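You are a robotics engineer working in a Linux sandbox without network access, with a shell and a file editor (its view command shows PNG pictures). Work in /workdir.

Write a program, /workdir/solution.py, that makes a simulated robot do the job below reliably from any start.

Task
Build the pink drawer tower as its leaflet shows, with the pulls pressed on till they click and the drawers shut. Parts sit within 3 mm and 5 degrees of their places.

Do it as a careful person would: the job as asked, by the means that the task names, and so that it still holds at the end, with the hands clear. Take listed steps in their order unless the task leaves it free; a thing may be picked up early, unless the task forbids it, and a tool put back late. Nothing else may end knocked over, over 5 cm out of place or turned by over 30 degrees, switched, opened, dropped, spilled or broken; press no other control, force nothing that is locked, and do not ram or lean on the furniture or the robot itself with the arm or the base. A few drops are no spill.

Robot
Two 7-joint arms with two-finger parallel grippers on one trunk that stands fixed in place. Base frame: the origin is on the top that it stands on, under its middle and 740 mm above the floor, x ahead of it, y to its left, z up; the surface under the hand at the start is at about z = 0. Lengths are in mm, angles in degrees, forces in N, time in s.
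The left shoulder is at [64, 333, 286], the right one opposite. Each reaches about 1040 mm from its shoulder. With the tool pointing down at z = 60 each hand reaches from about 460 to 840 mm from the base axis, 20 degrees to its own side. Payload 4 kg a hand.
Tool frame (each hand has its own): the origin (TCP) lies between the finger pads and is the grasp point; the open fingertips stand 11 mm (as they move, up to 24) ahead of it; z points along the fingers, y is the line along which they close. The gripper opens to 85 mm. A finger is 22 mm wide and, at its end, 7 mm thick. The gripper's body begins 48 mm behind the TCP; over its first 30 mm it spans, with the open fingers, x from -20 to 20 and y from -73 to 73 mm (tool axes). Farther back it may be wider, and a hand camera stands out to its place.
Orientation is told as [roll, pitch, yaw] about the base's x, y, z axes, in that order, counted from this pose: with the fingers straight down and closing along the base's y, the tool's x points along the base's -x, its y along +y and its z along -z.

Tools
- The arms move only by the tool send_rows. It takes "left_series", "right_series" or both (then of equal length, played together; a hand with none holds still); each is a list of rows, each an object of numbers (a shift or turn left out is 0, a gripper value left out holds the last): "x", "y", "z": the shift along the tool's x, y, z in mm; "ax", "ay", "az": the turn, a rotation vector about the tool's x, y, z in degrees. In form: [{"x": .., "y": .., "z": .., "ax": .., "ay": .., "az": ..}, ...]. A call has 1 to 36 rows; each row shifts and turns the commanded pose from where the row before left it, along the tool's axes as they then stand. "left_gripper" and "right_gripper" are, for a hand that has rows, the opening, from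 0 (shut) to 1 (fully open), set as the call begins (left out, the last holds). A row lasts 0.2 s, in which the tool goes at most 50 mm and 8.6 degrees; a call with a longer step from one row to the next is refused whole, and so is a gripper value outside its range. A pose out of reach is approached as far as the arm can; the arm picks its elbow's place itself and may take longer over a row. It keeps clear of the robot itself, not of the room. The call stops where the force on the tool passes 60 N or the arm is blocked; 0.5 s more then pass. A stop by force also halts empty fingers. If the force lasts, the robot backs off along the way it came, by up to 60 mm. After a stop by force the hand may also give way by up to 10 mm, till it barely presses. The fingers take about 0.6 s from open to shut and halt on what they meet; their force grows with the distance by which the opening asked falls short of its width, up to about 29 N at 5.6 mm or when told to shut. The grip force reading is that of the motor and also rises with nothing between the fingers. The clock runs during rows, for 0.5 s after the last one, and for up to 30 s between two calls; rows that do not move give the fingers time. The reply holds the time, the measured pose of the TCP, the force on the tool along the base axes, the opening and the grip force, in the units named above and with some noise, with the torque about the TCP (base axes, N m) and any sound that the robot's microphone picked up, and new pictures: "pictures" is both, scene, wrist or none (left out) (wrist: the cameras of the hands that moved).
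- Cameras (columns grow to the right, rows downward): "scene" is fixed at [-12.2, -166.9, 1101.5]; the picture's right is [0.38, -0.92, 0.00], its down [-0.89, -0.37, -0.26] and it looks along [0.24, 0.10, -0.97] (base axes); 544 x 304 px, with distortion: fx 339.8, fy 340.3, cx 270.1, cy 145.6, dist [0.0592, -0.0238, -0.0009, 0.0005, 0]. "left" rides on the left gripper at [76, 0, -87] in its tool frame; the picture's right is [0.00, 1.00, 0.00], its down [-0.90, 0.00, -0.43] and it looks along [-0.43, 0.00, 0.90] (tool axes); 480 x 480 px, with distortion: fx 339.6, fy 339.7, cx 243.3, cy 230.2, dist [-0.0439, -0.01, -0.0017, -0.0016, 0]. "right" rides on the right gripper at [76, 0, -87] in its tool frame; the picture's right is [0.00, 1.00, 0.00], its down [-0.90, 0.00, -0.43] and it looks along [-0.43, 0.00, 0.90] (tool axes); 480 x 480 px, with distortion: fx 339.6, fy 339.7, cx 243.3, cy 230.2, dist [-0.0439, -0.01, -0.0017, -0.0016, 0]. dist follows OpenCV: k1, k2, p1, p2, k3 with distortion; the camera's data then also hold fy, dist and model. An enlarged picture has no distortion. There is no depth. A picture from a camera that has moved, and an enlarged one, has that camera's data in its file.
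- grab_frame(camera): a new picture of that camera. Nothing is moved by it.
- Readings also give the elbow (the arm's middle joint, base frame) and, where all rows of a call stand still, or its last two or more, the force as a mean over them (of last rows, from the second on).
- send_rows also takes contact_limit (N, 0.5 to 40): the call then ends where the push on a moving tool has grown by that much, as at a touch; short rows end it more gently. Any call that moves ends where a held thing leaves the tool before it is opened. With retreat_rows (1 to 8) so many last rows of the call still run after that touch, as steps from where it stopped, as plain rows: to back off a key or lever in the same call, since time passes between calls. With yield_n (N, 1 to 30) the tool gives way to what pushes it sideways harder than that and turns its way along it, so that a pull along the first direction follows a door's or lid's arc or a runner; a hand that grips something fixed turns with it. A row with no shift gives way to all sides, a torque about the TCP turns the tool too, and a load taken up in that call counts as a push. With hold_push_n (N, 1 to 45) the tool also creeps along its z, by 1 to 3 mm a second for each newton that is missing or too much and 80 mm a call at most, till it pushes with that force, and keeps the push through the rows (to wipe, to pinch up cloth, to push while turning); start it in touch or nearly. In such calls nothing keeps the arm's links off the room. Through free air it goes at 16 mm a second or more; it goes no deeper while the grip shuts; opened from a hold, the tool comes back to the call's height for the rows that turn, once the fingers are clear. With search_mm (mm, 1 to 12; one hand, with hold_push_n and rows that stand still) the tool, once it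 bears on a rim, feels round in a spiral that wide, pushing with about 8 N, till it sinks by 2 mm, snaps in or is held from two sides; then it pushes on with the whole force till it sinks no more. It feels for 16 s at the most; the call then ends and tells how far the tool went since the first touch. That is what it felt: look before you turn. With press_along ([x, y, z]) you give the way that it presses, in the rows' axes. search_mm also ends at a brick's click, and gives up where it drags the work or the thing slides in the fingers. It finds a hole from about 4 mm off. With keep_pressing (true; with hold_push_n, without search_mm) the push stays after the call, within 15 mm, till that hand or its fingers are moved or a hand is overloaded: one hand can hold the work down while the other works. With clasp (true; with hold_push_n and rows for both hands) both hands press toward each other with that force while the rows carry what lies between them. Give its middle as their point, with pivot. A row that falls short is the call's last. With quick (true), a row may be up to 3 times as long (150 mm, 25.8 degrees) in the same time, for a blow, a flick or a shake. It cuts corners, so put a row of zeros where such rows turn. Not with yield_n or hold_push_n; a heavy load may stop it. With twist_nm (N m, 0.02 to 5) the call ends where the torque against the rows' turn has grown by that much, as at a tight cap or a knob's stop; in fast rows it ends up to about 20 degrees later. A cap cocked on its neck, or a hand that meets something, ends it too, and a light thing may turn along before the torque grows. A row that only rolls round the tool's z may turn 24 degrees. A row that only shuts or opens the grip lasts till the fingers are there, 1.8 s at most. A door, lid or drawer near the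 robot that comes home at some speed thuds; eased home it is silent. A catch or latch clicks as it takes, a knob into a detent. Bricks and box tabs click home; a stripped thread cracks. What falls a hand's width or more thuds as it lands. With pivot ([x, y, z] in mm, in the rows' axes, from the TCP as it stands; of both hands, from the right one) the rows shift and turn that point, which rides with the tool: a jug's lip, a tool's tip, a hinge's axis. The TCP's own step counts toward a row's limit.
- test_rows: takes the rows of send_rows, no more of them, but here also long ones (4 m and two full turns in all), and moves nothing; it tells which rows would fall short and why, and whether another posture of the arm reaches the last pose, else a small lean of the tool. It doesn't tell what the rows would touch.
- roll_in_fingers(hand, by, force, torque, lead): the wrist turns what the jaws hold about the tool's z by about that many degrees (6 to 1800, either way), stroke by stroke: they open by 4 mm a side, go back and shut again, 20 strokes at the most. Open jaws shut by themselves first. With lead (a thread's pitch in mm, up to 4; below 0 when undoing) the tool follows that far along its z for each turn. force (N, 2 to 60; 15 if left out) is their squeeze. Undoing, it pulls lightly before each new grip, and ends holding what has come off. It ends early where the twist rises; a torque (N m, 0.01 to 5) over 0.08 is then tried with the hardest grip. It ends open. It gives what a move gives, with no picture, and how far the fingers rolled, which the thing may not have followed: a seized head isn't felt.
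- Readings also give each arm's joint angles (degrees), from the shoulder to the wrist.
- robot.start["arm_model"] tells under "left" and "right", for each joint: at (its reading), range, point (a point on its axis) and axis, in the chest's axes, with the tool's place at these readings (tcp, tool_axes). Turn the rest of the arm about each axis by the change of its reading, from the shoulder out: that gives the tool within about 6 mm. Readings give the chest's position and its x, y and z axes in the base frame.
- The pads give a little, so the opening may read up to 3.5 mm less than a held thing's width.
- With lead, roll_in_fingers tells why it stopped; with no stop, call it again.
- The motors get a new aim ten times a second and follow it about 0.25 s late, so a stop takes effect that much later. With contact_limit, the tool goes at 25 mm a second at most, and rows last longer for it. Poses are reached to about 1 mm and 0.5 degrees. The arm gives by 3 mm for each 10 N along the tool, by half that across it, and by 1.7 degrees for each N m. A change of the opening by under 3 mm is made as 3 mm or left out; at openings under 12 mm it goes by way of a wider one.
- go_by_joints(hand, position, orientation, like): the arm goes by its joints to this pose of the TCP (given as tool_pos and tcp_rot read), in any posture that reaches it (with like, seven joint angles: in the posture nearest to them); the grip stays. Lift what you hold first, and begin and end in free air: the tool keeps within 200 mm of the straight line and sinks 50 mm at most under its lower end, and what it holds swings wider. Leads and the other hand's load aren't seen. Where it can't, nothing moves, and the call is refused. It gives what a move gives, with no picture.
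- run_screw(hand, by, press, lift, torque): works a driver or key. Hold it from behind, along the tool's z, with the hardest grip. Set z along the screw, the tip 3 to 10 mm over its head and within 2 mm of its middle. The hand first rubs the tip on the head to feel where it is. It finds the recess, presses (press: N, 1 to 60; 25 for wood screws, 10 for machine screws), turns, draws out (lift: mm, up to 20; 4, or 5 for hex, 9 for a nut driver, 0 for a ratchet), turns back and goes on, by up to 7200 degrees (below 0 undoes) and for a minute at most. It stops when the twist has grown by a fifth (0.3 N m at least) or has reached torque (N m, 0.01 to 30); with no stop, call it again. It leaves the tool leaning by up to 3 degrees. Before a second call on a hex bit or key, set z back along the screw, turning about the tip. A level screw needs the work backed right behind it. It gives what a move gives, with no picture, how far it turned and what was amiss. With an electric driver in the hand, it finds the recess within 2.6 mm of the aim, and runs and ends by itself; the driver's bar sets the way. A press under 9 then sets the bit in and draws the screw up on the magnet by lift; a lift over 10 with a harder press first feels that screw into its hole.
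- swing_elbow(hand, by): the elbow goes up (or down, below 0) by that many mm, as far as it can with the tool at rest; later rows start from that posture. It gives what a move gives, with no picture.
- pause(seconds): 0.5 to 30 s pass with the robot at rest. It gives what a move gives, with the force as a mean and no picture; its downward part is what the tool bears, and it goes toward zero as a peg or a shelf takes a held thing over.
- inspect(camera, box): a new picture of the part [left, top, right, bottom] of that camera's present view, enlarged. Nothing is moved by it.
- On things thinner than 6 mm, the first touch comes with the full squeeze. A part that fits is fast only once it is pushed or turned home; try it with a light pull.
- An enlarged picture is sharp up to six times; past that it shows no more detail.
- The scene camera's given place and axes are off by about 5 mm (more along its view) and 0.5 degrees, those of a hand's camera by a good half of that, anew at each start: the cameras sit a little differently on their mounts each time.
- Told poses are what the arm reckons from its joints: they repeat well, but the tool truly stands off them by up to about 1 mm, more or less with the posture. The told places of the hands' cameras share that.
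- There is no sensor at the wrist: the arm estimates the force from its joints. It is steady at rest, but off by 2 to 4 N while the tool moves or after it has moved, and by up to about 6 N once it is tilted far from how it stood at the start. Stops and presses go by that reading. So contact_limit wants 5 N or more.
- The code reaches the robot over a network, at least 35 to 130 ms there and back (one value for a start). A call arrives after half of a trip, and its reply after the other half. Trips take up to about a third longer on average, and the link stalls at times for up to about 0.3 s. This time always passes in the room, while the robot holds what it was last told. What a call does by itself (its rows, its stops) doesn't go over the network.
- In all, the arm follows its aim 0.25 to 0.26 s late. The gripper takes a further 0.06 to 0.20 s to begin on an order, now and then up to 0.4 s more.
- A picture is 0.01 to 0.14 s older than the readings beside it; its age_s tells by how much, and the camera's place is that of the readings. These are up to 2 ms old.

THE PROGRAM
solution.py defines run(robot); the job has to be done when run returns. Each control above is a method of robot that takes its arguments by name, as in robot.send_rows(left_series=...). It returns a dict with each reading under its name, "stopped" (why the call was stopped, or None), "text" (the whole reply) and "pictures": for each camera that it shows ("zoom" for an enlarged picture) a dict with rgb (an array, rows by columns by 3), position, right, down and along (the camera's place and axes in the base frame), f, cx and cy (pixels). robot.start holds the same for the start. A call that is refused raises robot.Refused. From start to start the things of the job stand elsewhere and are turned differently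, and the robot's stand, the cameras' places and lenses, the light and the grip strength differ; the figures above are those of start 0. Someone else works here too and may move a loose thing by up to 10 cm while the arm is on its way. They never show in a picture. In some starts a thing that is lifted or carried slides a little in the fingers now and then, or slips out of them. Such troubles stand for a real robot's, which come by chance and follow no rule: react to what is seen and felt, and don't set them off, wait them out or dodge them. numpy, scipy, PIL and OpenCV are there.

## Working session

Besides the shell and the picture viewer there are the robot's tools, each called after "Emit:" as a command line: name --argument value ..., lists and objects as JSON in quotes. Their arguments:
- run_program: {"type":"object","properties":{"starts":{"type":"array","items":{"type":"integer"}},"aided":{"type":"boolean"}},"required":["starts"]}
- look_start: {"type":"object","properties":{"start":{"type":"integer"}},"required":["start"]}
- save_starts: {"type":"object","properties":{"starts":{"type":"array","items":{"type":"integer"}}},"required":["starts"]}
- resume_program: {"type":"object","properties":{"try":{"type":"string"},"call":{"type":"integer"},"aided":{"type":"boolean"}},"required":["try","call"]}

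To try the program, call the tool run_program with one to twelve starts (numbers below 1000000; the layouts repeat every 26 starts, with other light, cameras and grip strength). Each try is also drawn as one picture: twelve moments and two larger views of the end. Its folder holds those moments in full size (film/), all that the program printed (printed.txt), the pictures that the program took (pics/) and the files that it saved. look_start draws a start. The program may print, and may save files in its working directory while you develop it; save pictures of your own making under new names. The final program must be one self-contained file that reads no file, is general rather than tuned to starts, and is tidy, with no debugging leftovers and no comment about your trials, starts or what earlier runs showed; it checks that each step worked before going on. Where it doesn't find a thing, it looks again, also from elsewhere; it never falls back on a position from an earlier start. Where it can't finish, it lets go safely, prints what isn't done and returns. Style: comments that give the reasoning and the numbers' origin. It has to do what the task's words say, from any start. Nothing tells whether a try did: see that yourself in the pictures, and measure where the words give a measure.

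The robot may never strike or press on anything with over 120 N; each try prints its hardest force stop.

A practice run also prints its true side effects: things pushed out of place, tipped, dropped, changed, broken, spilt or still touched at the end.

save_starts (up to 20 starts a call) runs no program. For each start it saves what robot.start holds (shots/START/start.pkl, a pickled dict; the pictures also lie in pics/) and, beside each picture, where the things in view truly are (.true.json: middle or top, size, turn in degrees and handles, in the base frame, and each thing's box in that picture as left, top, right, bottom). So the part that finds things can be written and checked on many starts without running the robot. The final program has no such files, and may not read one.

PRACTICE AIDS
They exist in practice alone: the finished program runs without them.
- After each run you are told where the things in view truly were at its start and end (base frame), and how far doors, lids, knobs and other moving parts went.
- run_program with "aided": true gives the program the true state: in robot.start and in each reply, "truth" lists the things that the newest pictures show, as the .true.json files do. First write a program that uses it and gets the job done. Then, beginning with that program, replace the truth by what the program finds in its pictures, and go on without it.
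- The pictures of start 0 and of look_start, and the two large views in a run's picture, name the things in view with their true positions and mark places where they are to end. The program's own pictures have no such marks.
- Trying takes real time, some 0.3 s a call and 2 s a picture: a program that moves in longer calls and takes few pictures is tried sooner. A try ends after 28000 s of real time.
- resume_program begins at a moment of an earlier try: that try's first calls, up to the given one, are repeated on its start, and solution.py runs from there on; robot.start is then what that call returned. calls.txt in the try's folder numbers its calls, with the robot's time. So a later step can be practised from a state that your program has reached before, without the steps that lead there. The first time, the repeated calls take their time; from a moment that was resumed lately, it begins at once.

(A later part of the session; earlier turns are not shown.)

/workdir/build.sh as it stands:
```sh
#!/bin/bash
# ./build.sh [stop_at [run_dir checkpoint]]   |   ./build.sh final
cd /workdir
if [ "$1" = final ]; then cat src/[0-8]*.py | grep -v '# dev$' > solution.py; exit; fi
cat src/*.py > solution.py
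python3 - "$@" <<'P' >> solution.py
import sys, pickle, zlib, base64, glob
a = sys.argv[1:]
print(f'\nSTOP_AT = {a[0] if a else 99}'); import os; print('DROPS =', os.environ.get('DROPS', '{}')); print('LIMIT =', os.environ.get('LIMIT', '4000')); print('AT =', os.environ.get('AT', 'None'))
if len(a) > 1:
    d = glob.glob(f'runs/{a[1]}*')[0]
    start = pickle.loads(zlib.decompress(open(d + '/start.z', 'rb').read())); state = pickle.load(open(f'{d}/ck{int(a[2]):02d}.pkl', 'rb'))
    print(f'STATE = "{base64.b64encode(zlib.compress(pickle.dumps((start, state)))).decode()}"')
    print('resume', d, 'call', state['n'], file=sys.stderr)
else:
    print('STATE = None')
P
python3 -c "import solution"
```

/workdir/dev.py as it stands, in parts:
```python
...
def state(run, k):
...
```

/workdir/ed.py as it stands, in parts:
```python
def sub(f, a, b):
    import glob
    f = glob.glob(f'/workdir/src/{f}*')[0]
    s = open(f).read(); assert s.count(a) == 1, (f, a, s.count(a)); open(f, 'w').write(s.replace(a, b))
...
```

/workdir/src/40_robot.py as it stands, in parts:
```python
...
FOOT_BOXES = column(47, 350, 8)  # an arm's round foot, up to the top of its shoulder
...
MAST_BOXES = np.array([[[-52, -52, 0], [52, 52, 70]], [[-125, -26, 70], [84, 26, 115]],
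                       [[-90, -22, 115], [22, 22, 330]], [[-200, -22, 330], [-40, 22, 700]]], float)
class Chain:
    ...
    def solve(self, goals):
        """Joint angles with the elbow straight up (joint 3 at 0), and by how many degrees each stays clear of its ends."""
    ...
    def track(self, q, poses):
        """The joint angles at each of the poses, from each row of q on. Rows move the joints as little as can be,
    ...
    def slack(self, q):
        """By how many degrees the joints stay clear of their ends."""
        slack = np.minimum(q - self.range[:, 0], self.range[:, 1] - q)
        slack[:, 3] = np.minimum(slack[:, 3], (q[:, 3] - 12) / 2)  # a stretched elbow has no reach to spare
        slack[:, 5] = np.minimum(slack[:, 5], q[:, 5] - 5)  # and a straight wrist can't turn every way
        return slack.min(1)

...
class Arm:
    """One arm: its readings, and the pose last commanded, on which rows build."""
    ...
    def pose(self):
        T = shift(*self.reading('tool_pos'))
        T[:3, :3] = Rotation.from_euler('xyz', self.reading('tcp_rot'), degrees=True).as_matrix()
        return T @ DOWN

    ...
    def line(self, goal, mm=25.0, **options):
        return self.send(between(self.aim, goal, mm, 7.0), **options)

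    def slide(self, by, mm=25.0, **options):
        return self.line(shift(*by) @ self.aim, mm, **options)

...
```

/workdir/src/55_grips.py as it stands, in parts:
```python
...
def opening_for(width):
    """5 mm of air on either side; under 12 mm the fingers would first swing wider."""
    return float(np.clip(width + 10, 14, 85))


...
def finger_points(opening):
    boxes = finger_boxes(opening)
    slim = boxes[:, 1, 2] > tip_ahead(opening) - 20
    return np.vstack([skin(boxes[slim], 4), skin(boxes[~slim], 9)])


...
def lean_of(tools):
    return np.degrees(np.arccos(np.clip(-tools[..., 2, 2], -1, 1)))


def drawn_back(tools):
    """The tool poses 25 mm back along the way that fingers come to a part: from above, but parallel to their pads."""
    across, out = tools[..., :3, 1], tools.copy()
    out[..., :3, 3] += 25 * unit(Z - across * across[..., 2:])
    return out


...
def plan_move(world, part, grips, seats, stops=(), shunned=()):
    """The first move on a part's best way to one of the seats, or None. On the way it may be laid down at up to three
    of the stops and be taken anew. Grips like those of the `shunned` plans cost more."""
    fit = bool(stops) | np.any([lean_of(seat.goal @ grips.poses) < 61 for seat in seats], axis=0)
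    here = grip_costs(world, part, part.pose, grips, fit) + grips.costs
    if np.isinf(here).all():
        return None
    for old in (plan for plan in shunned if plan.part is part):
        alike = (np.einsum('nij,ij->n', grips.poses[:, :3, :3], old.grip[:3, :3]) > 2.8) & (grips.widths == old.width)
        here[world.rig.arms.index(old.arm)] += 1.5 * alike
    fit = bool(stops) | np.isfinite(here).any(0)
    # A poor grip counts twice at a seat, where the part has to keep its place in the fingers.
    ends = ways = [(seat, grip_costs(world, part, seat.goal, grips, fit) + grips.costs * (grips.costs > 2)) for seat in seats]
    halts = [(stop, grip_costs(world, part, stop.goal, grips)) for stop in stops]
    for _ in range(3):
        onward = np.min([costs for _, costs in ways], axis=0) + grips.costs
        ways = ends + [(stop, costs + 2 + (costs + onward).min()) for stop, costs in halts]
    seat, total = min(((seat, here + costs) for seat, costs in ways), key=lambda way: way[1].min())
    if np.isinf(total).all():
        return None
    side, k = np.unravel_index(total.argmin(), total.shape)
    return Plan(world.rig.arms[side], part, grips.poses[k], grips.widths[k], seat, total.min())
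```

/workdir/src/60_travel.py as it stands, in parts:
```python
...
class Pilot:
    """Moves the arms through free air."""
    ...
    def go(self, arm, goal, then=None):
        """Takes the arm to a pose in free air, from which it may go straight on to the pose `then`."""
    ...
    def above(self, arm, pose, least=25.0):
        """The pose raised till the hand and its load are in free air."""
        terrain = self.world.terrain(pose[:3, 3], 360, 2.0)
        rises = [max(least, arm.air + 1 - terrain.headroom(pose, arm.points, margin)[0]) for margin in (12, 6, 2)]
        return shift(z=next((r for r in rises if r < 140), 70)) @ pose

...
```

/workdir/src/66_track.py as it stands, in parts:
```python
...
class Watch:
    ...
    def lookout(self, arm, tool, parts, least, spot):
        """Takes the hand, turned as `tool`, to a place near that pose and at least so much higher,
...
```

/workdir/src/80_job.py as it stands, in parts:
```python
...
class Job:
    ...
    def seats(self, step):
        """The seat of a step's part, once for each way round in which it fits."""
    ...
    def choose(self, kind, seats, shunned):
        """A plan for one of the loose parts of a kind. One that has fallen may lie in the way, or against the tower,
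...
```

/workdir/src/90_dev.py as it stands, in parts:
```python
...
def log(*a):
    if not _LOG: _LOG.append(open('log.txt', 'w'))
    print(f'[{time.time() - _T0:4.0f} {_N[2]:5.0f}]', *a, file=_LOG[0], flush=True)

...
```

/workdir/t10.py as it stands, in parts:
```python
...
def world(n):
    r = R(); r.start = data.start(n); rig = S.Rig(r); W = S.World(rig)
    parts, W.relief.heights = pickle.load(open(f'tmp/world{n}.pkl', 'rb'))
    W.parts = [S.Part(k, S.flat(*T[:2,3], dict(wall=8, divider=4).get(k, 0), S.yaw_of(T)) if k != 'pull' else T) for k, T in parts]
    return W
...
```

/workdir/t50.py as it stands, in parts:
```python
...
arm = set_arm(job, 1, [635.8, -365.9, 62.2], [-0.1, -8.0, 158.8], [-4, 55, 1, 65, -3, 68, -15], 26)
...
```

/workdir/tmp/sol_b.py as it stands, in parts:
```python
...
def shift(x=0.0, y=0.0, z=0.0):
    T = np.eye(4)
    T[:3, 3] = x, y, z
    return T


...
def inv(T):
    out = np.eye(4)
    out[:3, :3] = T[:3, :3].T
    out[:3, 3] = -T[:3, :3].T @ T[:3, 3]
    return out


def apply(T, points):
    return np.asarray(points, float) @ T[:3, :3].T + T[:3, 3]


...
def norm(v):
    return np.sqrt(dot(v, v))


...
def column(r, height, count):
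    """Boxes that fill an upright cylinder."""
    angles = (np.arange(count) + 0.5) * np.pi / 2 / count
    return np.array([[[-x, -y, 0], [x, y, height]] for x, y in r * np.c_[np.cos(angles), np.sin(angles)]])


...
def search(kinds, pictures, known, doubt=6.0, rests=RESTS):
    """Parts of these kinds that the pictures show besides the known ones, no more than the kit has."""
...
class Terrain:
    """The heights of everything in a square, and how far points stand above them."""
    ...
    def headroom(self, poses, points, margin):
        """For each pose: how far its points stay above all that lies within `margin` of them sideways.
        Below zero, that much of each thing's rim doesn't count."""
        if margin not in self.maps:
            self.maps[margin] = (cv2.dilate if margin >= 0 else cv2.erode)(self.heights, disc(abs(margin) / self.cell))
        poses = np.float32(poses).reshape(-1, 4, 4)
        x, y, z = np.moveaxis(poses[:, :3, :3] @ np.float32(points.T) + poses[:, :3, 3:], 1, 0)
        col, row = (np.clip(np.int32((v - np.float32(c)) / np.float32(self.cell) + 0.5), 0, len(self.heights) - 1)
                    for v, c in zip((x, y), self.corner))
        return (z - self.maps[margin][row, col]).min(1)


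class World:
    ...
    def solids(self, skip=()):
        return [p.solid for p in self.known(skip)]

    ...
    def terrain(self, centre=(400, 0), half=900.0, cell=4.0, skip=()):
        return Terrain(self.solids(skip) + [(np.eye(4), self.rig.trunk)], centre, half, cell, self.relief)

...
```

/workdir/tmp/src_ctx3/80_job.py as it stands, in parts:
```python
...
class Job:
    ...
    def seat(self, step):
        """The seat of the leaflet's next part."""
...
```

```bash
cd /workdir && cat > t53.py <<'EOF'
import re, glob
from dev import *
from scipy.spatial.transform import Rotation
feet = {'l': np.array([60.2, 330]), 'r': np.array([60.1, -330])}
out = []
for f in sorted(glob.glob('runs/0[23][0-9]_*/log.txt')):
    L = open(f).read().split('\n')
    for n, l in enumerate(L):
        m = re.search(r'\. +(\w+) ([lr]) .*?\[([-\d., ]*)\] \[([-\d., ]*)\] lag +\[([^\]]*)\].* w +([\d.]+) q \[([^\]]*)\]', l)
        if not m: continue
        pos = np.array(m.group(3).split(','), float)
        a = m.group(2)
        for o in 'lr':
            if np.linalg.norm(pos[:2] - feet[o]) > 230: continue
            T = S.shift(*pos); T[:3, :3] = Rotation.from_euler('xyz', np.array(m.group(4).split(','), float), degrees=True).as_matrix(); T = T @ S.DOWN
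            res = []
            for pts in (S.finger_points(float(round(float(m.group(6))))), S.WRIST_POINTS):
                P = S.apply(T, pts); d = np.linalg.norm(P[:, :2] - feet[o], axis=1); d = np.hypot(d, np.maximum(P[:, 2] - 290, 0))
                k = d.argmin(); res.append((d[k], P[k, 2], pts[k]))
            short = any('fell short' in x for x in L[n + 1:n + 2])
            out.append((min(res[0][0], res[1][0]), res, f[5:17], l[:12], a, o, short, pos))
seen = set()
for d, res, run, t, a, o, short, pos in sorted(out, key=lambda o: o[0]):
    key = (run, tuple(pos // 15), short)
    if key in seen or (d > 76 and not short): continue
    seen.add(key); print(run, t, a, o, 'fing %d z%d' % res[0][:2], 'wrist %d z%d' % res[1][:2], res[1][2].astype(int), 'SHORT' * short)
EOF
python3 t53.py | cut -c1-120 | head -70
```

```text
029_start176 [1166  1303] l r fing 50 z191 wrist 80 z256 [-38 -27 -78] 
029_start176 [1169  1308] l r fing 52 z214 wrist 82 z260 [-27 -38 -78] 
029_start176 [1168  1305] l r fing 52 z143 wrist 82 z189 [-27 -38 -78] SHORT
029_start176 [1167  1304] l r fing 52 z143 wrist 83 z189 [-27 -38 -78] 
039_start202 [1263  1475] l r fing 55 z195 wrist 105 z287 [-38 -27 -78] 
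039_start202 [1264  1477] l r fing 55 z195 wrist 105 z287 [-38 -27 -78] SHORT
039_start202 [1478  1779] l r fing 55 z156 wrist 64 z290 [ 98  17 -78] 
039_start202 [1478  1781] l r fing 55 z156 wrist 64 z290 [ 98  17 -78] SHORT
039_start202 [1382  1638] l r fing 55 z193 wrist 74 z327 [ 98  17 -78] 
039_start202 [1382  1639] l r fing 55 z193 wrist 75 z327 [ 98  17 -78] SHORT
029_start176 [1118  1229] l r fing 55 z166 wrist 81 z298 [ 98  17 -78] 
029_start176 [1118  1231] l r fing 56 z166 wrist 81 z298 [ 98  17 -78] SHORT
029_start176 [1119  1233] l r fing 56 z236 wrist 112 z357 [ 84  17 -78] 
034_start174 [ 588  1280] l l fing 58 z85 wrist 107 z179 [-38   0 -78] 
034_start174 [ 673  1410] l l fing 58 z81 wrist 107 z175 [-38   0 -78] SHORT
029_start176 [1162  1294] l r fing 58 z89 wrist 89 z110 [-27 -38 -78] 
034_start174 [ 556  1237] l l fing 59 z126 wrist 107 z220 [-38   0 -78] 
034_start174 [ 653  1379] l l fing 59 z85 wrist 107 z180 [-38   0 -78] 
037_start188 [ 927  1130] l r fing 59 z158 wrist 64 z218 [-38 -27 -78] 
034_start174 [ 581  1271] l l fing 59 z126 wrist 108 z220 [-38   0 -78] 
034_start174 [ 657  1386] l l fing 59 z81 wrist 108 z175 [-38   0 -78] 
034_start174 [ 570  1254] l l fing 59 z81 wrist 108 z175 [-38   0 -78] SHORT
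029_start176 [1165  1301] l r fing 59 z173 wrist 89 z195 [-27 -38 -78] 
037_start188 [1137  1378] l r fing 60 z178 wrist 81 z275 [ -46  -46 -150] 
029_start176 [1161  1288] l r fing 60 z183 wrist 90 z204 [-27 -38 -78] 
037_start188 [1142  1385] l r fing 60 z150 wrist 84 z244 [ -46  -46 -150] 
029_start176 [1164  1300] l r fing 60 z104 wrist 89 z126 [-27 -38 -78] 
039_start200 [ 811   912] r l fing 128 z176 wrist 60 z214 [  98  -17 -130] 
039_start200 [ 810   910] r l fing 128 z208 wrist 61 z246 [  98  -17 -130] 
034_start174 [ 515  1183] r l fing 82 z75 wrist 61 z208 [ 98 -17 -78] 
037_start188 [1143  1390] l r fing 61 z112 wrist 86 z206 [ -46  -46 -150] 
037_start187 [1108  1354] l r fing 62 z112 wrist 86 z206 [ -46  -46 -150] 
037_start187 [1101  1338] l r fing 62 z182 wrist 82 z280 [ -46  -46 -150] 
037_start187 [1107  1351] l r fing 63 z152 wrist 87 z246 [ -46  -46 -150] 
032_start163 [ 847  1042] l r fing 81 z257 wrist 63 z294 [-38  27 -78] 
037_start189 [ 900  1108] l r fing 79 z280 wrist 63 z286 [-38  27 -92] 
037_start188 [ 293   302] l r fing 63 z90 wrist 68 z182 [-38  27 -78] 
037_start188 [1145  1393] l r fing 63 z127 wrist 86 z223 [ -46  -46 -150] 
037_start187 [1109  1358] l r fing 63 z126 wrist 86 z222 [ -46  -46 -150] 
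039_start202 [ 282   300] l r fing 63 z121 wrist 73 z224 [  80   48 -130] 
033_start168 [1177  1465] l r fing 81 z176 wrist 64 z250 [  80  -48 -130] 
029_start162 [1041  1179] l r fing 66 z118 wrist 77 z222 [-38  27 -78] 
039_start198 [ 290   290] l r fing 66 z123 wrist 90 z215 [  40   48 -130] 
037_start187 [1104  1345] l r fing 67 z170 wrist 87 z268 [ -15  -46 -150] 
036_start184 [1336  1496] l r fing 93 z114 wrist 67 z238 [ -46   15 -150] 
039_start198 [ 295   297] l r fing 68 z171 wrist 97 z249 [ -46  -46 -150] 
033_start174 [1026  1264] r l fing 91 z127 wrist 69 z260 [ 98 -17 -78] 
032_start163 [ 933  1148] l r fing 139 z97 wrist 69 z160 [ 98 -17 -78] 
033_start172 [ 248   271] l r fing 69 z153 wrist 93 z257 [  40   48 -172] 
039_start202 [ 288   312] l r fing 69 z200 wrist 103 z253 [-27 -38 -78] 
032_start163 [ 932  1146] l r fing 139 z69 wrist 69 z131 [ 98 -17 -78] 
039_start200 [ 812   914] r l fing 135 z176 wrist 70 z257 [  80  -48 -172] 
037_start189 [ 899  1105] l r fing 70 z276 wrist 72 z297 [-38  27 -78] 
032_start163 [ 932  1147] l r fing 140 z85 wrist 70 z147 [ 98 -17 -78] 
033_start172 [ 252   278] l r fing 70 z121 wrist 101 z248 [ -46  -46 -150] 
039_start200 [1240  1391] r l fing 84 z269 wrist 70 z291 [  80   48 -130] 
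032_start163 [ 849  1048] l r fing 97 z137 wrist 71 z275 [ -46   15 -165] 
033_start174 [1107  1360] r l fing 71 z201 wrist 75 z256 [-38  27 -78] 
036_start184 [1340  1507] l r fing 98 z154 wrist 72 z277 [ -46   15 -211] 
036_start184 [1339  1506] l r fing 98 z138 wrist 72 z277 [ -46   15 -226] 
032_start161 [1125  1428] l r fing 73 z137 wrist 91 z246 [ -46  -46 -150] 
037_start189 [ 903  1117] l r fing 98 z135 wrist 73 z258 [ -46   15 -150] 
034_start174 [ 520  1195] r l fing 73 z197 wrist 76 z253 [-38  27 -78] 
032_start161 [1126  1430] l r fing 73 z97 wrist 92 z206 [ -46  -46 -150] 
039_start200 [ 533   601] r l fing 111 z225 wrist 73 z285 [  80   48 -172] 
029_start162 [1045  1184] l r fing 74 z44 wrist 84 z153 [-38  13 -78] 
039_start200 [ 818   926] r l fing 110 z267 wrist 74 z301 [  80   48 -144] 
032_start161 [1128  1433] l r fing 74 z112 wrist 91 z222 [ -46  -46 -150] 
028_start132 [3078  2575] l r fing 85 z145 wrist 74 z198 [-38  13 -78] 
033_start170 [ 326   385] l r fing 75 z169 wrist 104 z281 [ -15  -46 -211] 
```

```bash
cd /workdir && grep -n "trunk\|FOOT_BOXES\|headroom" src/[0-8]*.py | cut -c1-170; grep -n "def column" -A8 src/*.py
```

```text
src/40_robot.py:43:FOOT_BOXES = column(47, 350, 8)  # an arm's round foot, up to the top of its shoulder
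src/40_robot.py:292:        picture = Picture(data, self.mount, self.blinds(self.pose) + [(np.eye(4), self.rig.trunk)])
src/40_robot.py:310:        self.trunk = np.vstack([FOOT_BOXES + arm.chain.shoulder * [1, 1, 0] for arm in self.arms] + [MAST_BOXES])
src/50_world.py:110:    def headroom(self, poses, points, margin):
src/50_world.py:178:        return Terrain(self.solids(skip) + [(np.eye(4), self.rig.trunk)], centre, half, cell, self.relief)
src/52_hunt.py:107:        over, under = (terrain.headroom(poses, shape.hull[::2], margin) for margin in (2, -2))
src/55_grips.py:139:                cost[some] += np.where(terrain.headroom(poses[some], points, margin) < air, fine, 0)
src/60_travel.py:37:        return reached and terrain.headroom(poses, arm.points, margin).min() >= air
src/60_travel.py:43:        snug = min(2, *terrain.headroom([start, goal], points, 4)) - 1
src/60_travel.py:53:            if terrain.headroom([a, b], points, margin).min() < arm.air or self.world.reach(arm, [a, b])[1].min() < 1:
src/60_travel.py:67:            if terrain.headroom(way[-1], arm.points, margin)[0] >= arm.air and self.clear(arm, terrain, way, 0, 8):
src/60_travel.py:99:        fit = better & (room > 10) & (terrain.headroom(spots, other.points, 24) > 30)
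src/60_travel.py:158:        rises = [max(least, arm.air + 1 - terrain.headroom(pose, arm.points, margin)[0]) for margin in (12, 6, 2)]
src/60_travel.py:164:        if self.world.terrain(arm.aim[:3, 3], 360, 2.0).headroom(arm.aim, arm.points, 6)[0] < arm.air:
src/60_travel.py:183:                total += 0.4 * (terrain.headroom(poses, arm.points, 24) < 20) + 0.3 * (arm in self.parked)
src/60_travel.py:184:                fit = (room > 6) & (sight[:, 2] < -0.7) & (terrain.headroom(poses, arm.points, 12) > arm.air)
src/66_track.py:48:        fit = (terrain.headroom(poses, arm.points, 6) > arm.air - 3) & (self.world.reach(arm, poses)[1] > 3)
src/70_hands.py:118:        fit = terrain.headroom(tools, finger_points(0), 1) > 1
src/70_hands.py:119:        fit &= np.minimum(*(terrain.headroom(shift(*at) @ tools, WRIST_POINTS, 8) for at in (0 * way, way))) > 6
src/80_job.py:128:                wrist = terrain.headroom(tools[k], WRIST_POINTS, 8)
src/80_job.py:129:                fingers = terrain.headroom(tools[k], finger_points(arm.width), 4)
src/20_shapes.py:16:def column(r, height, count):
src/20_shapes.py-17-    """Boxes that fill an upright cylinder."""
src/20_shapes.py-18-    angles = (np.arange(count) + 0.5) * np.pi / 2 / count
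src/20_shapes.py-19-    return np.array([[[-x, -y, 0], [x, y, height]] for x, y in r * np.c_[np.cos(angles), np.sin(angles)]])
src/20_shapes.py-20-
src/20_shapes.py-21-
src/20_shapes.py-22-def oblong(x0, x1, y0, y1, radii=(0, 0, 0, 0)):
src/20_shapes.py-23-    """Counter-clockwise outline from the corner (x1, y1) on, each corner with its own radius."""
src/20_shapes.py-24-    out = []
```

```bash
cd /workdir && cat > e1.py <<'EOF'
from ed import *
sub('40', """FOOT_BOXES = column(47, 350, 8)  # an arm's round foot, up to the top of its shoulder

""", "")
sub('40', """        self.trunk = np.vstack([FOOT_BOXES + arm.chain.shoulder * [1, 1, 0] for arm in self.arms] + [MAST_BOXES])
""", """
    def trunk(self, berth=0):
        \"\"\"The mast, and the arms' round feet up to the top of their shoulders, with a `berth` round these.\"\"\"
        feet = [column(47 + berth, 350, 8) + arm.chain.shoulder * [1, 1, 0] for arm in self.arms]
        return np.eye(4), np.vstack(feet + [MAST_BOXES])
""")
sub('40', "[(np.eye(4), self.rig.trunk)]", "[self.rig.trunk()]")
sub('50', """        return Terrain(self.solids(skip) + [(np.eye(4), self.rig.trunk)], centre, half, cell, self.relief)
""", """        \"\"\"By itself, the robot stops a hand a good 10 mm short of an arm's foot.\"\"\"
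        return Terrain(self.solids(skip) + [self.rig.trunk(11)], centre, half, cell, self.relief)
""")
sub('50', """    def headroom(self, poses, points, margin):
        \"\"\"For each pose: how far its points stay above all that lies within `margin` of them sideways.
""", """    def clearances(self, poses, points, margin):
        \"\"\"For each pose: how far each of its points is above all that lies within `margin` of it sideways.
""")
sub('50', """        return (z - self.maps[margin][row, col]).min(1)
""", """        return z - self.maps[margin][row, col]

    def headroom(self, poses, points, margin):
        return self.clearances(poses, points, margin).min(1)

    def headroom_from(self, poses, points, margin):
        \"\"\"The least headroom on a way. Points that begin it beside something tall are left out;
        their neighbours see to it that the way leads no nearer.\"\"\"
        clearances = self.clearances(poses, points, margin)
        return clearances[:, clearances[0] > -30].min(initial=np.inf)
""")
sub('60', "return reached and terrain.headroom(poses, arm.points, margin).min() >= air", "return reached and terrain.headroom_from(poses, arm.points, margin) >= air")
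sub('60', "snug = min(2, *terrain.headroom([start, goal], points, 4)) - 1", "snug = min(2, *(terrain.headroom_from(pose, points, 4) for pose in (start, goal))) - 1")
sub('55', "here[world.rig.arms.index(old.arm)] += 1.5 * alike", "here[world.rig.arms.index(old.arm)] += 0.4 + 1.1 * alike")
sub('55', "Grips like those of the `shunned` plans cost more.", "The arms of the `shunned` plans cost more, above all with like grips.")
EOF
PYTHONPATH=/workdir python3 e1.py && ./build.sh >/dev/null; sed -n 30,75p src/66_track.py; cat t50.py
```

```text
class Watch:
    """Measures parts from near by, and finds again those that have gone."""

    def __init__(self, scout):
        self.scout, self.pilot, self.world, self.rig = scout, scout.pilot, scout.world, scout.rig

    def lookout(self, arm, tool, parts, least, spot):
        """Takes the hand, turned as `tool`, to a place near that pose and at least so much higher,
        from which the parts' edges best tell where the `spot` is."""
        terrain, pose, others = self.world.terrain(tool[:3, 3], 500, 2.0), parts[0].pose, self.world.solids(parts)
        away = unit((tool[:3, :3] @ [-1, 0, -0.3]) * [1, 1, 0])
        back = unit(Z - tool[:3, 2])
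        offsets = np.array([a * away + b * np.cross(Z, away) + c * back / back[2]
                            for a in (-35, 0, 35, 70, 105) for b in (-80, -40, 0, 40, 80) for c in least + np.array([0, 40, 85])])
        poses = np.array([shift(*offset) @ tool for offset in offsets])
        views = np.array([arm.foresee(at) for at in poses])
        fit = (terrain.headroom(poses, arm.points, 6) > arm.air - 3) & (self.world.reach(arm, poses)[1] > 3)
        fit &= [view.within(view.project(spot + 20 * np.r_[np.eye(3)[:2], -np.eye(3)[:2]])).all() for view in views]
        doubts = []
        for offset, view in zip(offsets[fit], views[fit]):
            o = Outline(members_of(parts, pose), pose, view, others)
            J = o.gradient(pose, flat(*spot))
            # An edge that is far from the spot tells less: the part may lean, and the camera's errors grow across its view.
            trust = 0.5 * o.firmness / (1 + (norm(apply(pose, o.points) - spot) / 50) ** 2)
            H = J.T * trust @ J + np.diag(1 / np.square([5, 5, 2, 0.5, 0.5, 5]))
            # A degree of turn counts as a millimetre, and the arm errs by about 1 mm in 500 on its way from there.
            doubts.append(np.diag(np.linalg.inv(H)) @ [1, 1, 0.3, 0, 0, 1] + (norm(offset) / 500) ** 2)
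        for k in np.argsort(doubts)[:3]:
            log('    lookout', np.round(offsets[fit][k]), round(doubts[k] ** 0.5, 2))  # dev
            with contextlib.suppress(NoWay):
                return self.pilot.go(arm, poses[fit][k], tool)
        self.pilot.go(arm, self.pilot.above(arm, tool, least + 30), tool)

    def refit(self, part, pictures, loose=False):
        """The best fit of close pictures to a part that lies as it did, or nearly so if it is `loose`."""
        others = self.world.solids([part])
        angle = 24 if part.kind == 'pull' else 6
        fits = [fit_resting(p, pictures, others, 8, angle, (4, 15) if loose else (0.6, 0.2), 2) for p in turnings(part)]
        fit = max(fits, key=merit)
        log_fit('see_' + part.kind, fit)  # dev
        log('    merits', [round(merit(f)) for f in fits], 'moved', np.round(six_of(inv(part.pose) @ fit.pose), 1))  # dev
        return fit

    def study(self, part, arms=None):
import sys, time, mont
from dev import *
S.log = S.log_fit = lambda *a: None
job = state('036_start183', 16); w = job.world
part = [p for p in w.loose if p.kind == 'pull'][0]
arm = set_arm(job, 1, [635.8, -365.9, 62.2], [-0.1, -8.0, 158.8], [-4, 55, 1, 65, -3, 68, -15], 26)
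arm.held, arm.width = part, 26.0
arm.grasp = S.inv(S.shift(z=-28.7) @ arm.pose) @ part.pose
t = w.terrain()
for m in (0, 2, 4, 8, 12, 24):
    print(m, [round(float(t.headroom(S.shift(z=z) @ arm.aim, arm.points, m)[0])) for z in (-28, 0, 20, 40, 70, 120, 180, 250)])
print([w.reach(arm, [S.shift(z=z) @ arm.aim])[1] for z in (-28, 0, 20, 40, 70, 120, 180, 250)])
h = w.relief.heights
im = cv2.applyColorMap(np.uint8(np.clip(h, 0, 320) * 255 / 320), cv2.COLORMAP_JET); im[h > 1000] = 40
k = 6
im = cv2.resize(im, None, fx=k, fy=k, interpolation=cv2.INTER_NEAREST)
P = S.apply(arm.aim, arm.points)
for p in P:
    c = (w.relief.cells(p) + .5) * k
    cv2.circle(im, tuple(np.int32(c)), 1, (255, 255, 255) if p[2] < 200 else (0, 0, 0), -1)
c = np.int32(w.relief.cells(arm.aim[:3, 3]) * k)
cv2.imwrite('tmp/a.png', im[c[1] - 350:c[1] + 350, c[0] - 450:c[0] + 250][::-1])
p = job.pilot
for goal in (S.shift(300, -200, 220) @ S.tool_at(0, 0), S.shift(260, -20, 200) @ S.tool_at(50, 10), S.shift(400, 100, 120) @ S.tool_at(150, 10)):
    t0 = time.time(); a = p.arch(arm, arm.aim, goal, t); t1 = time.time(); r = p.route(arm, goal, t); print(a is None, r and np.array(r)[:, :3, 3][:8], t1 - t0, time.time() - t1)
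```

```bash
cd /workdir && cat > t54.py <<'EOF'
import sys, time
from dev import *
from scipy.spatial.transform import Rotation
S.log = S.log_fit = lambda *a: None
def put(arm, pose, q, w=None):
    r = arm.rig.reply = dict(arm.rig.reply); n = arm.name
    r[f'{n}_tool_pos'] = pose[:3, 3]; r[f'{n}_tcp_rot'] = Rotation.from_matrix((pose @ S.DOWN)[:3, :3]).as_euler('xyz', degrees=True); r[f'{n}_joint angles'] = q
    if w is not None: r[f'{n}_gripper_width'] = w
    arm.aim = pose
def send(arm, poses, opening=None, **o):
    q = arm.chain.track(arm.joints, poses)[0]
    w = opening if opening is not None else arm.opening
    pts = np.vstack([S.finger_points(float(round(w))), S.WRIST_POINTS]); best = 1e9
    for p in poses:
        P = S.apply(p, pts)
        for a in arm.rig.arms: best = min(best, np.hypot(np.linalg.norm(P[:, :2] - a.chain.shoulder[:2], axis=1), np.maximum(P[:, 2] - 300, 0)).min())
    print('   send', arm.name, len(poses), 'to', np.round(poses[-1][:3, 3]), 'foot', round(best), 'slack', round(arm.chain.slack(q).min()))
    put(arm, poses[-1], q[-1], w)
S.Arm.send = send
S.Pilot.take_posture = lambda self, arm, pose, q: put(arm, pose, q)
for run, ck, kind in [a.split(':') for a in sys.argv[1:]]:
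    job = state(run, int(ck)); w = job.world; print(run)
    for a in job.rig.arms: put(a, a.aim, a.chain.solve([a.aim])[0][0], 14.)
    job.watch.study = lambda *a: True
    step = int(ck) - 1; tried = []
    for attempt in range(4):
        t = time.time(); plan = job.choose(kind, job.seats(step), tried); tried.append(plan); arm, part = plan.arm, plan.part
        tool = part.pose @ plan.grip
        print(' plan', np.round(part.middle), arm.name, plan.width, round(plan.cost, 2), round(S.lean_of(tool)), 'host' if plan.seat.host else 'STOP', round(time.time() - t))
        try:
            job.watch.lookout(arm, tool, [part], 70, part.middle)
            near = S.drawn_back(tool); above = job.pilot.above(arm, near, 0)
            job.pilot.go(arm, above, tool); arm.send([near, tool], S.opening_for(plan.width))
            arm.held, arm.width, arm.grasp = part, plan.width, S.inv(plan.grip); arm.send([tool], plan.width)
            arm.slide(16 * S.Z); arm.line(job.pilot.above(arm, arm.aim, 10))
            goal = plan.seat.goal @ plan.grip
            job.pilot.go(arm, job.pilot.above(arm, goal, 20), goal)
            print('  OK'); break
        except S.Setback as e:
            print('  FAIL', e); arm.held = None
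EOF
grep -n "lookout(" src/66_track.py | cut -c1-160; timeout 550 python3 t54.py 039_start202:16:pull 037_start188:16:pull 039_start198:16:pull 036_start184:19:cup 029_start176:16:pull
```

```text
38:    def lookout(self, arm, tool, parts, least, spot):
107:        self.lookout(arm, tool, [part], 70, part.middle)
234:        self.lookout(arm, seat.goal @ inv(arm.grasp), [host] if host.kind == 'drawer' else self.frame(), seat.entry + 25, spot)
299:            self.lookout(arm, arm.aim, [part] + [seat.host] * (seat.host.kind == 'drawer'), 25, part.middle)
039_start202
 plan [ 142. -423.    7.] left 26.0 7.44 37 STOP 8
   send right 6 to [ 351. -574.  420.] foot 291 slack 22
   send left 12 to [ 237. -327.  133.] foot 128 slack 16
   send left 9 to [ 153. -470.   99.] foot 95 slack 12
   send left 9 to [ 154. -409.  124.] foot 61 slack 12
   send left 2 to [ 154. -409.   29.] foot 59 slack 24
   send left 1 to [ 154. -409.   29.] foot 60 slack 24
   send left 1 to [ 154. -409.   45.] foot 60 slack 24
   send left 1 to [ 154. -409.   58.] foot 60 slack 24
   send right 5 to [ 246. -552.  420.] foot 280 slack 22
   send left 28 to [ 422. -124.  349.] foot 60 slack 9
   send left 1 to [ 431. -102.  349.] foot 406 slack 32
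   send left 1 to [439. -81. 349.] foot 424 slack 33
   send left 23 to [464. 110.  58.] foot 358 slack 30
  OK
037_start188
 plan [ 149. -338.    7.] left 26.0 12.28 25 STOP 3
   send right 19 to [ 434. -396.  420.] foot 307 slack 22
   send left 42 to [ 162. -403.  102.] foot 72 slack 13
   send left 4 to [ 157. -327.   66.] foot 77 slack 18
   send left 2 to [ 157. -333.   32.] foot 78 slack 27
   send left 1 to [ 157. -333.   32.] foot 78 slack 27
   send left 1 to [ 157. -333.   48.] foot 78 slack 27
   send left 1 to [ 157. -333.   61.] foot 78 slack 27
   send left 35 to [447.  74.  61.] foot 76 slack 18
  OK
039_start198
 plan [ 179. -401.    7.] right 26.0 6.08 30 STOP 6
   send left 1 to [440. 330. 420.] foot 381 slack 22
   send right 19 to [ 246. -451.  118.] foot 174 slack 16
   send right 7 to [ 180. -481.  100.] foot 147 slack 13
   send right 4 to [ 184. -400.   63.] foot 114 slack 8
   send right 2 to [ 184. -400.   30.] foot 110 slack 7
   send right 1 to [ 184. -400.   30.] foot 112 slack 7
   send right 1 to [ 184. -400.   46.] foot 112 slack 7
   send right 1 to [ 184. -400.   59.] foot 112 slack 8
   send right 37 to [460.  74.  59.] foot 112 slack 8
  OK
036_start184
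 plan [ 178. -310.   24.] left 42 0.14 8 host 1
   send right 16 to [ 345. -280.  420.] foot 266 slack 23
   send left 37 to [ 147. -231.  120.] foot 81 slack 22
   send right 5 to [ 345. -380.  420.] foot 291 slack 23
   send left 4 to [ 180. -310.   89.] foot 78 slack 19
   send left 2 to [ 180. -310.   50.] foot 94 slack 19
   send left 1 to [ 180. -310.   50.] foot 94 slack 20
   send left 1 to [ 180. -310.   66.] foot 94 slack 20
   send left 1 to [ 180. -310.   79.] foot 94 slack 19
   send right 13 to [ 351. -574.  420.] foot 295 slack 21
   send left 32 to [296. -85. 223.] foot 94 slack 10
  OK
029_start176
 plan [ 143. -423.    7.] left 26.0 9.33 45 STOP 5
   send right 5 to [ 389. -520.  420.] foot 295 slack 22
   send left 10 to [ 274. -289.  145.] foot 174 slack 16
   send left 10 to [ 207. -471.  107.] foot 138 slack 12
   send left 8 to [ 150. -414.  132.] foot 62 slack 12
   send left 2 to [ 150. -414.   37.] foot 60 slack 26
   send left 1 to [ 150. -414.   37.] foot 61 slack 26
   send left 1 to [ 150. -414.   53.] foot 61 slack 26
   send left 1 to [ 150. -414.   66.] foot 61 slack 26
   send right 5 to [ 282. -517.  420.] foot 280 slack 22
   send left 59 to [468. 103.  66.] foot 61 slack 3
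  OK
```

Emit:
run_program --starts '[228,214,203,204,205,206]'

```text
start 228: the program ran to its end; ended at 1872 s after 913 calls; force stops 0; side effects: none; picture: runs/040_start228/film.png
truly, at the start (base frame, mm): tower base middle [298.0, -46.0, 9.0], turned 98.0 degrees; side wall middle [223.0, 91.0, 33.0], turned -111.0 degrees; side wall middle [238.0, 128.0, 33.0], turned -111.0 degrees; tower drawer middle [294.0, -177.0, 15.0], turned -96.0 degrees; drawer divider middle [472.0, -341.0, 17.0], turned -96.0 degrees; tower shelf middle [456.0, 88.0, 9.0], turned -88.0 degrees; side wall middle [252.0, 165.0, 33.0], turned -111.0 degrees; side wall middle [267.0, 203.0, 33.0], turned -111.0 degrees; tower drawer middle [182.0, -299.0, 15.0], turned -89.0 degrees; drawer divider middle [516.0, -346.0, 17.0], turned -96.0 degrees; tower shelf middle [454.0, 270.0, 9.0], turned 13.0 degrees; side wall middle [281.0, 240.0, 33.0], turned -111.0 degrees; side wall middle [296.0, 277.0, 33.0], turned -111.0 degrees; tower drawer middle [427.0, -208.0, 15.0], turned -11.0 degrees; drawer divider middle [560.0, -351.0, 17.0], turned -96.0 degrees; tower top middle [476.0, -50.0, 8.0], turned -93.0 degrees
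truly, at the end (base frame, mm): tower base middle [298.0, -49.0, 9.0], turned 99.0 degrees; side wall middle [290.0, -5.0, 34.0], turned -81.0 degrees; tower drawer middle [304.0, -48.0, 108.0], turned 99.0 degrees; tower shelf middle [297.0, -49.0, 52.0], turned 99.0 degrees; side wall middle [305.0, -93.0, 76.0], turned -81.0 degrees; side wall middle [290.0, -5.0, 76.0], turned -81.0 degrees; tower drawer middle [304.0, -48.0, 66.0], turned 99.0 degrees; drawer divider middle [299.0, -49.0, 68.0], turned -81.0 degrees; tower shelf middle [297.0, -49.0, 94.0], turned 99.0 degrees; side wall middle [305.0, -93.0, 118.0], turned -81.0 degrees; side wall middle [291.0, -5.0, 118.0], turned -81.0 degrees; tower drawer middle [305.0, -47.0, 24.0], turned 99.0 degrees; tower top middle [298.0, -49.0, 135.0], turned 99.0 degrees; brush cup middle [276.0, -53.0, 156.0], turned -5.0 degrees; drawer pull middle [363.0, -39.0, 67.0], turned 100.0 degrees; drawer pull middle [363.0, -39.0, 109.0], turned 99.0 degrees

start 214: the program ran to its end; ended at 1462 s after 721 calls; force stops 0; side effects: none; picture: runs/040_start214/film.png
truly, at the start (base frame, mm): tower base middle [330.0, -60.0, 9.0], turned -90.0 degrees; side wall middle [200.0, 83.0, 33.0], turned -96.0 degrees; side wall middle [204.0, 123.0, 33.0], turned -96.0 degrees; tower drawer middle [203.0, -200.0, 15.0], turned 60.0 degrees; drawer divider middle [407.0, -319.0, 17.0], turned -83.0 degrees; tower shelf middle [410.0, 94.0, 9.0], turned -85.0 degrees; side wall middle [208.0, 163.0, 33.0], turned -96.0 degrees; side wall middle [212.0, 203.0, 33.0], turned -96.0 degrees; tower drawer middle [171.0, -35.0, 15.0], turned -92.0 degrees; drawer divider middle [450.0, -313.0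, 17.0], turned -83.0 degrees; tower shelf middle [431.0, 343.0, 9.0], turned 0.0 degrees; side wall middle [216.0, 243.0, 33.0], turned -96.0 degrees; side wall middle [220.0, 282.0, 33.0], turned -96.0 degrees; tower drawer middle [426.0, -199.0, 15.0], turned -93.0 degrees; drawer divider middle [494.0, -308.0, 17.0], turned -83.0 degrees; tower top middle [466.0, -76.0, 8.0], turned 100.0 degrees
truly, at the end (base frame, mm): tower base middle [332.0, -60.0, 9.0], turned -90.0 degrees; side wall middle [332.0, -15.0, 34.0], turned 90.0 degrees; side wall middle [332.0, -105.0, 34.0], turned 90.0 degrees; tower drawer middle [325.0, -61.0, 66.0], turned -90.0 degrees; tower shelf middle [332.0, -61.0, 52.0], turned -90.0 degrees; side wall middle [332.0, -15.0, 76.0], turned 90.0 degrees; side wall middle [332.0, -105.0, 76.0], turned 90.0 degrees; tower drawer middle [325.0, -59.0, 24.0], turned -90.0 degrees; tower shelf middle [332.0, -61.0, 94.0], turned -90.0 degrees; side wall middle [331.0, -15.0, 118.0], turned 90.0 degrees; side wall middle [331.0, -105.0, 118.0], turned 90.0 degrees; tower drawer middle [325.0, -60.0, 108.0], turned -90.0 degrees; tower top middle [331.0, -61.0, 135.0], turned -90.0 degrees; brush cup middle [353.0, -61.0, 156.0], turned 39.0 degrees; drawer pull middle [266.0, -60.0, 109.0], turned -90.0 degrees; drawer pull middle [265.0, -59.0, 25.0], turned -89.0 degrees

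start 203: the program ran to its end; ended at 1441 s after 709 calls; force stops 0; side effects: none; picture: runs/040_start203/film.png
truly, at the start (base frame, mm): tower base middle [296.0, -73.0, 9.0], turned 6.0 degrees; side wall middle [222.0, 79.0, 33.0], turned -114.0 degrees; side wall middle [238.0, 116.0, 33.0], turned -114.0 degrees; tower drawer middle [312.0, -194.0, 15.0], turned 87.0 degrees; drawer divider middle [411.0, -324.0, 17.0], turned -90.0 degrees; tower shelf middle [455.0, 58.0, 9.0], turned -98.0 degrees; side wall middle [254.0, 153.0, 33.0], turned -114.0 degrees; side wall middle [271.0, 189.0, 33.0], turned -114.0 degrees; tower drawer middle [289.0, -305.0, 15.0], turned -90.0 degrees; drawer divider middle [455.0, -324.0, 17.0], turned -90.0 degrees; tower shelf middle [496.0, 310.0, 9.0], turned 138.0 degrees; side wall middle [287.0, 226.0, 33.0], turned -114.0 degrees; side wall middle [303.0, 262.0, 33.0], turned -114.0 degrees; tower drawer middle [454.0, -195.0, 15.0], turned -90.0 degrees; drawer divider middle [499.0, -324.0, 17.0], turned -90.0 degrees; tower top middle [435.0, -77.0, 8.0], turned 4.0 degrees
truly, at the end (base frame, mm): tower base middle [297.0, -72.0, 9.0], turned 6.0 degrees; side wall middle [252.0, -76.0, 34.0], turned -174.0 degrees; side wall middle [341.0, -67.0, 34.0], turned -174.0 degrees; tower drawer middle [297.0, -79.0, 24.0], turned 6.0 degrees; tower shelf middle [297.0, -71.0, 52.0], turned 6.0 degrees; side wall middle [252.0, -76.0, 76.0], turned -174.0 degrees; side wall middle [342.0, -67.0, 76.0], turned -174.0 degrees; tower drawer middle [297.0, -78.0, 108.0], turned 6.0 degrees; tower shelf middle [297.0, -72.0, 94.0], turned 6.0 degrees; side wall middle [252.0,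 -76.0, 118.0], turned -174.0 degrees; side wall middle [342.0, -67.0, 118.0], turned -174.0 degrees; tower drawer middle [297.0, -78.0, 66.0], turned 6.0 degrees; tower top middle [297.0, -72.0, 135.0], turned 6.0 degrees; brush cup middle [294.0, -50.0, 156.0], turned 129.0 degrees; drawer pull middle [303.0, -138.0, 25.0], turned 6.0 degrees; drawer pull middle [303.0, -137.0, 67.0], turned 5.0 degrees

start 204: the program ran to its end; ended at 1504 s after 753 calls; force stops 0; side effects: none; picture: runs/040_start204/film.png
truly, at the start (base frame, mm): tower base middle [288.0, -39.0, 9.0], turned -137.0 degrees; side wall middle [191.0, 85.0, 33.0], turned -99.0 degrees; side wall middle [197.0, 124.0, 33.0], turned -99.0 degrees; tower drawer middle [290.0, -177.0, 15.0], turned -82.0 degrees; drawer divider middle [411.0, -324.0, 17.0], turned -90.0 degrees; tower shelf middle [468.0, 108.0, 9.0], turned 96.0 degrees; side wall middle [203.0, 164.0, 33.0], turned -99.0 degrees; side wall middle [210.0, 203.0, 33.0], turned -99.0 degrees; tower drawer middle [205.0, -302.0, 15.0], turned 73.0 degrees; drawer divider middle [455.0, -324.0, 17.0], turned -90.0 degrees; tower shelf middle [414.0, 255.0, 9.0], turned -62.0 degrees; side wall middle [216.0, 243.0, 33.0], turned -99.0 degrees; side wall middle [222.0, 282.0, 33.0], turned -99.0 degrees; tower drawer middle [462.0, -168.0, 15.0], turned 8.0 degrees; drawer divider middle [499.0, -324.0, 17.0], turned -90.0 degrees; tower top middle [461.0, -27.0, 8.0], turned -81.0 degrees
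truly, at the end (base frame, mm): tower base middle [291.0, -40.0, 9.0], turned -137.0 degrees; side wall middle [324.0, -10.0, 34.0], turned -137.0 degrees; side wall middle [258.0, -71.0, 34.0], turned 43.0 degrees; tower drawer middle [286.0, -35.0, 24.0], turned -137.0 degrees; tower shelf middle [291.0, -41.0, 52.0], turned -137.0 degrees; side wall middle [324.0, -9.0, 76.0], turned 43.0 degrees; side wall middle [258.0, -71.0, 76.0], turned 43.0 degrees; tower drawer middle [287.0, -35.0, 108.0], turned -137.0 degrees; tower shelf middle [291.0, -40.0, 94.0], turned -137.0 degrees; side wall middle [324.0, -9.0, 118.0], turned 43.0 degrees; side wall middle [258.0, -71.0, 118.0], turned 43.0 degrees; tower drawer middle [287.0, -35.0, 66.0], turned -137.0 degrees; tower top middle [291.0, -40.0, 135.0], turned -137.0 degrees; brush cup middle [306.0, -56.0, 156.0], turned 124.0 degrees; drawer pull middle [246.0, 8.0, 109.0], turned -135.0 degrees

start 205: the program ran to its end; ended at 1352 s after 697 calls; force stops 0; side effects: none; picture: runs/040_start205/film.png
truly, at the start (base frame, mm): tower base middle [297.0, -29.0, 9.0], turned -167.0 degrees; side wall middle [233.0, 96.0, 33.0], turned -108.0 degrees; side wall middle [245.0, 134.0, 33.0], turned -108.0 degrees; tower drawer middle [239.0, -179.0, 15.0], turned -82.0 degrees; drawer divider middle [423.0, -341.0, 17.0], turned -87.0 degrees; tower shelf middle [460.0, 114.0, 9.0], turned -77.0 degrees; side wall middle [258.0, 172.0, 33.0], turned -108.0 degrees; side wall middle [270.0, 210.0, 33.0], turned -108.0 degrees; tower drawer middle [200.0, -296.0, 15.0], turned 97.0 degrees; drawer divider middle [467.0, -339.0, 17.0], turned -87.0 degrees; tower shelf middle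 [480.0, 312.0, 9.0], turned 131.0 degrees; side wall middle [282.0, 248.0, 33.0], turned -108.0 degrees; side wall middle [295.0, 286.0, 33.0], turned -108.0 degrees; tower drawer middle [451.0, -181.0, 15.0], turned -106.0 degrees; drawer divider middle [511.0, -337.0, 17.0], turned -87.0 degrees; tower top middle [473.0, -48.0, 8.0], turned -97.0 degrees
truly, at the end (base frame, mm): tower base middle [298.0, -30.0, 9.0], turned -167.0 degrees; side wall middle [342.0, -20.0, 34.0], turned 13.0 degrees; side wall middle [255.0, -40.0, 34.0], turned 13.0 degrees; tower drawer middle [296.0, -24.0, 24.0], turned -168.0 degrees; tower shelf middle [298.0, -31.0, 52.0], turned -167.0 degrees; side wall middle [343.0, -20.0, 76.0], turned 13.0 degrees; side wall middle [255.0, -40.0, 76.0], turned 13.0 degrees; tower drawer middle [298.0, -24.0, 108.0], turned -168.0 degrees; tower shelf middle [299.0, -30.0, 94.0], turned -167.0 degrees; side wall middle [343.0, -20.0, 118.0], turned 13.0 degrees; side wall middle [255.0, -40.0, 118.0], turned 13.0 degrees; tower drawer middle [298.0, -23.0, 66.0], turned -168.0 degrees; tower top middle [299.0, -29.0, 135.0], turned -167.0 degrees; brush cup middle [304.0, -51.0, 156.0], turned 158.0 degrees; drawer pull middle [284.0, 35.0, 25.0], turned -167.0 degrees; drawer pull middle [285.0, 34.0, 109.0], turned -168.0 degrees

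start 206: the program ran to its end; ended at 2181 s after 954 calls; force stops 0; side effects: none; picture: runs/040_start206/film.png
truly, at the start (base frame, mm): tower base middle [326.0, 26.0, 9.0], turned -92.0 degrees; side wall middle [183.0, 34.0, 33.0], turned -89.0 degrees; side wall middle [183.0, 74.0, 33.0], turned -89.0 degrees; tower drawer middle [235.0, -156.0, 15.0], turned 142.0 degrees; drawer divider middle [411.0, -324.0, 17.0], turned -90.0 degrees; tower shelf middle [402.0, 166.0, 9.0], turned -96.0 degrees; side wall middle [182.0, 114.0, 33.0], turned -89.0 degrees; side wall middle [181.0, 154.0, 33.0], turned -89.0 degrees; tower drawer middle [180.0, -323.0, 15.0], turned 165.0 degrees; drawer divider middle [455.0, -324.0, 17.0], turned -90.0 degrees; tower shelf middle [483.0, 317.0, 9.0], turned -137.0 degrees; side wall middle [181.0, 194.0, 33.0], turned -89.0 degrees; side wall middle [180.0, 234.0, 33.0], turned -89.0 degrees; tower drawer middle [387.0, -178.0, 15.0], turned -76.0 degrees; drawer divider middle [499.0, -324.0, 17.0], turned -90.0 degrees; tower top middle [462.0, -50.0, 8.0], turned -96.0 degrees
truly, at the end (base frame, mm): tower base middle [327.0, 25.0, 9.0], turned -92.0 degrees; side wall middle [329.0, 70.0, 34.0], turned 88.0 degrees; side wall middle [326.0, -20.0, 34.0], turned 88.0 degrees; tower drawer middle [320.0, 25.0, 24.0], turned -92.0 degrees; tower shelf middle [328.0, 25.0, 52.0], turned -92.0 degrees; side wall middle [329.0, 70.0, 76.0], turned 88.0 degrees; side wall middle [326.0, -20.0, 76.0], turned 88.0 degrees; tower drawer middle [321.0, 25.0, 108.0], turned -92.0 degrees; tower shelf middle [327.0, 25.0, 94.0], turned -92.0 degrees; side wall middle [329.0, 70.0,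 118.0], turned 88.0 degrees; side wall middle [325.0, -20.0, 118.0], turned 88.0 degrees; tower drawer middle [321.0, 26.0, 66.0], turned -92.0 degrees; tower top middle [327.0, 25.0, 135.0], turned -92.0 degrees; brush cup middle [349.0, 25.0, 156.0], turned -97.0 degrees; drawer pull middle [261.0, 27.0, 109.0], turned -92.0 degrees; drawer pull middle [261.0, 27.0, 25.0], turned -92.0 degrees
```

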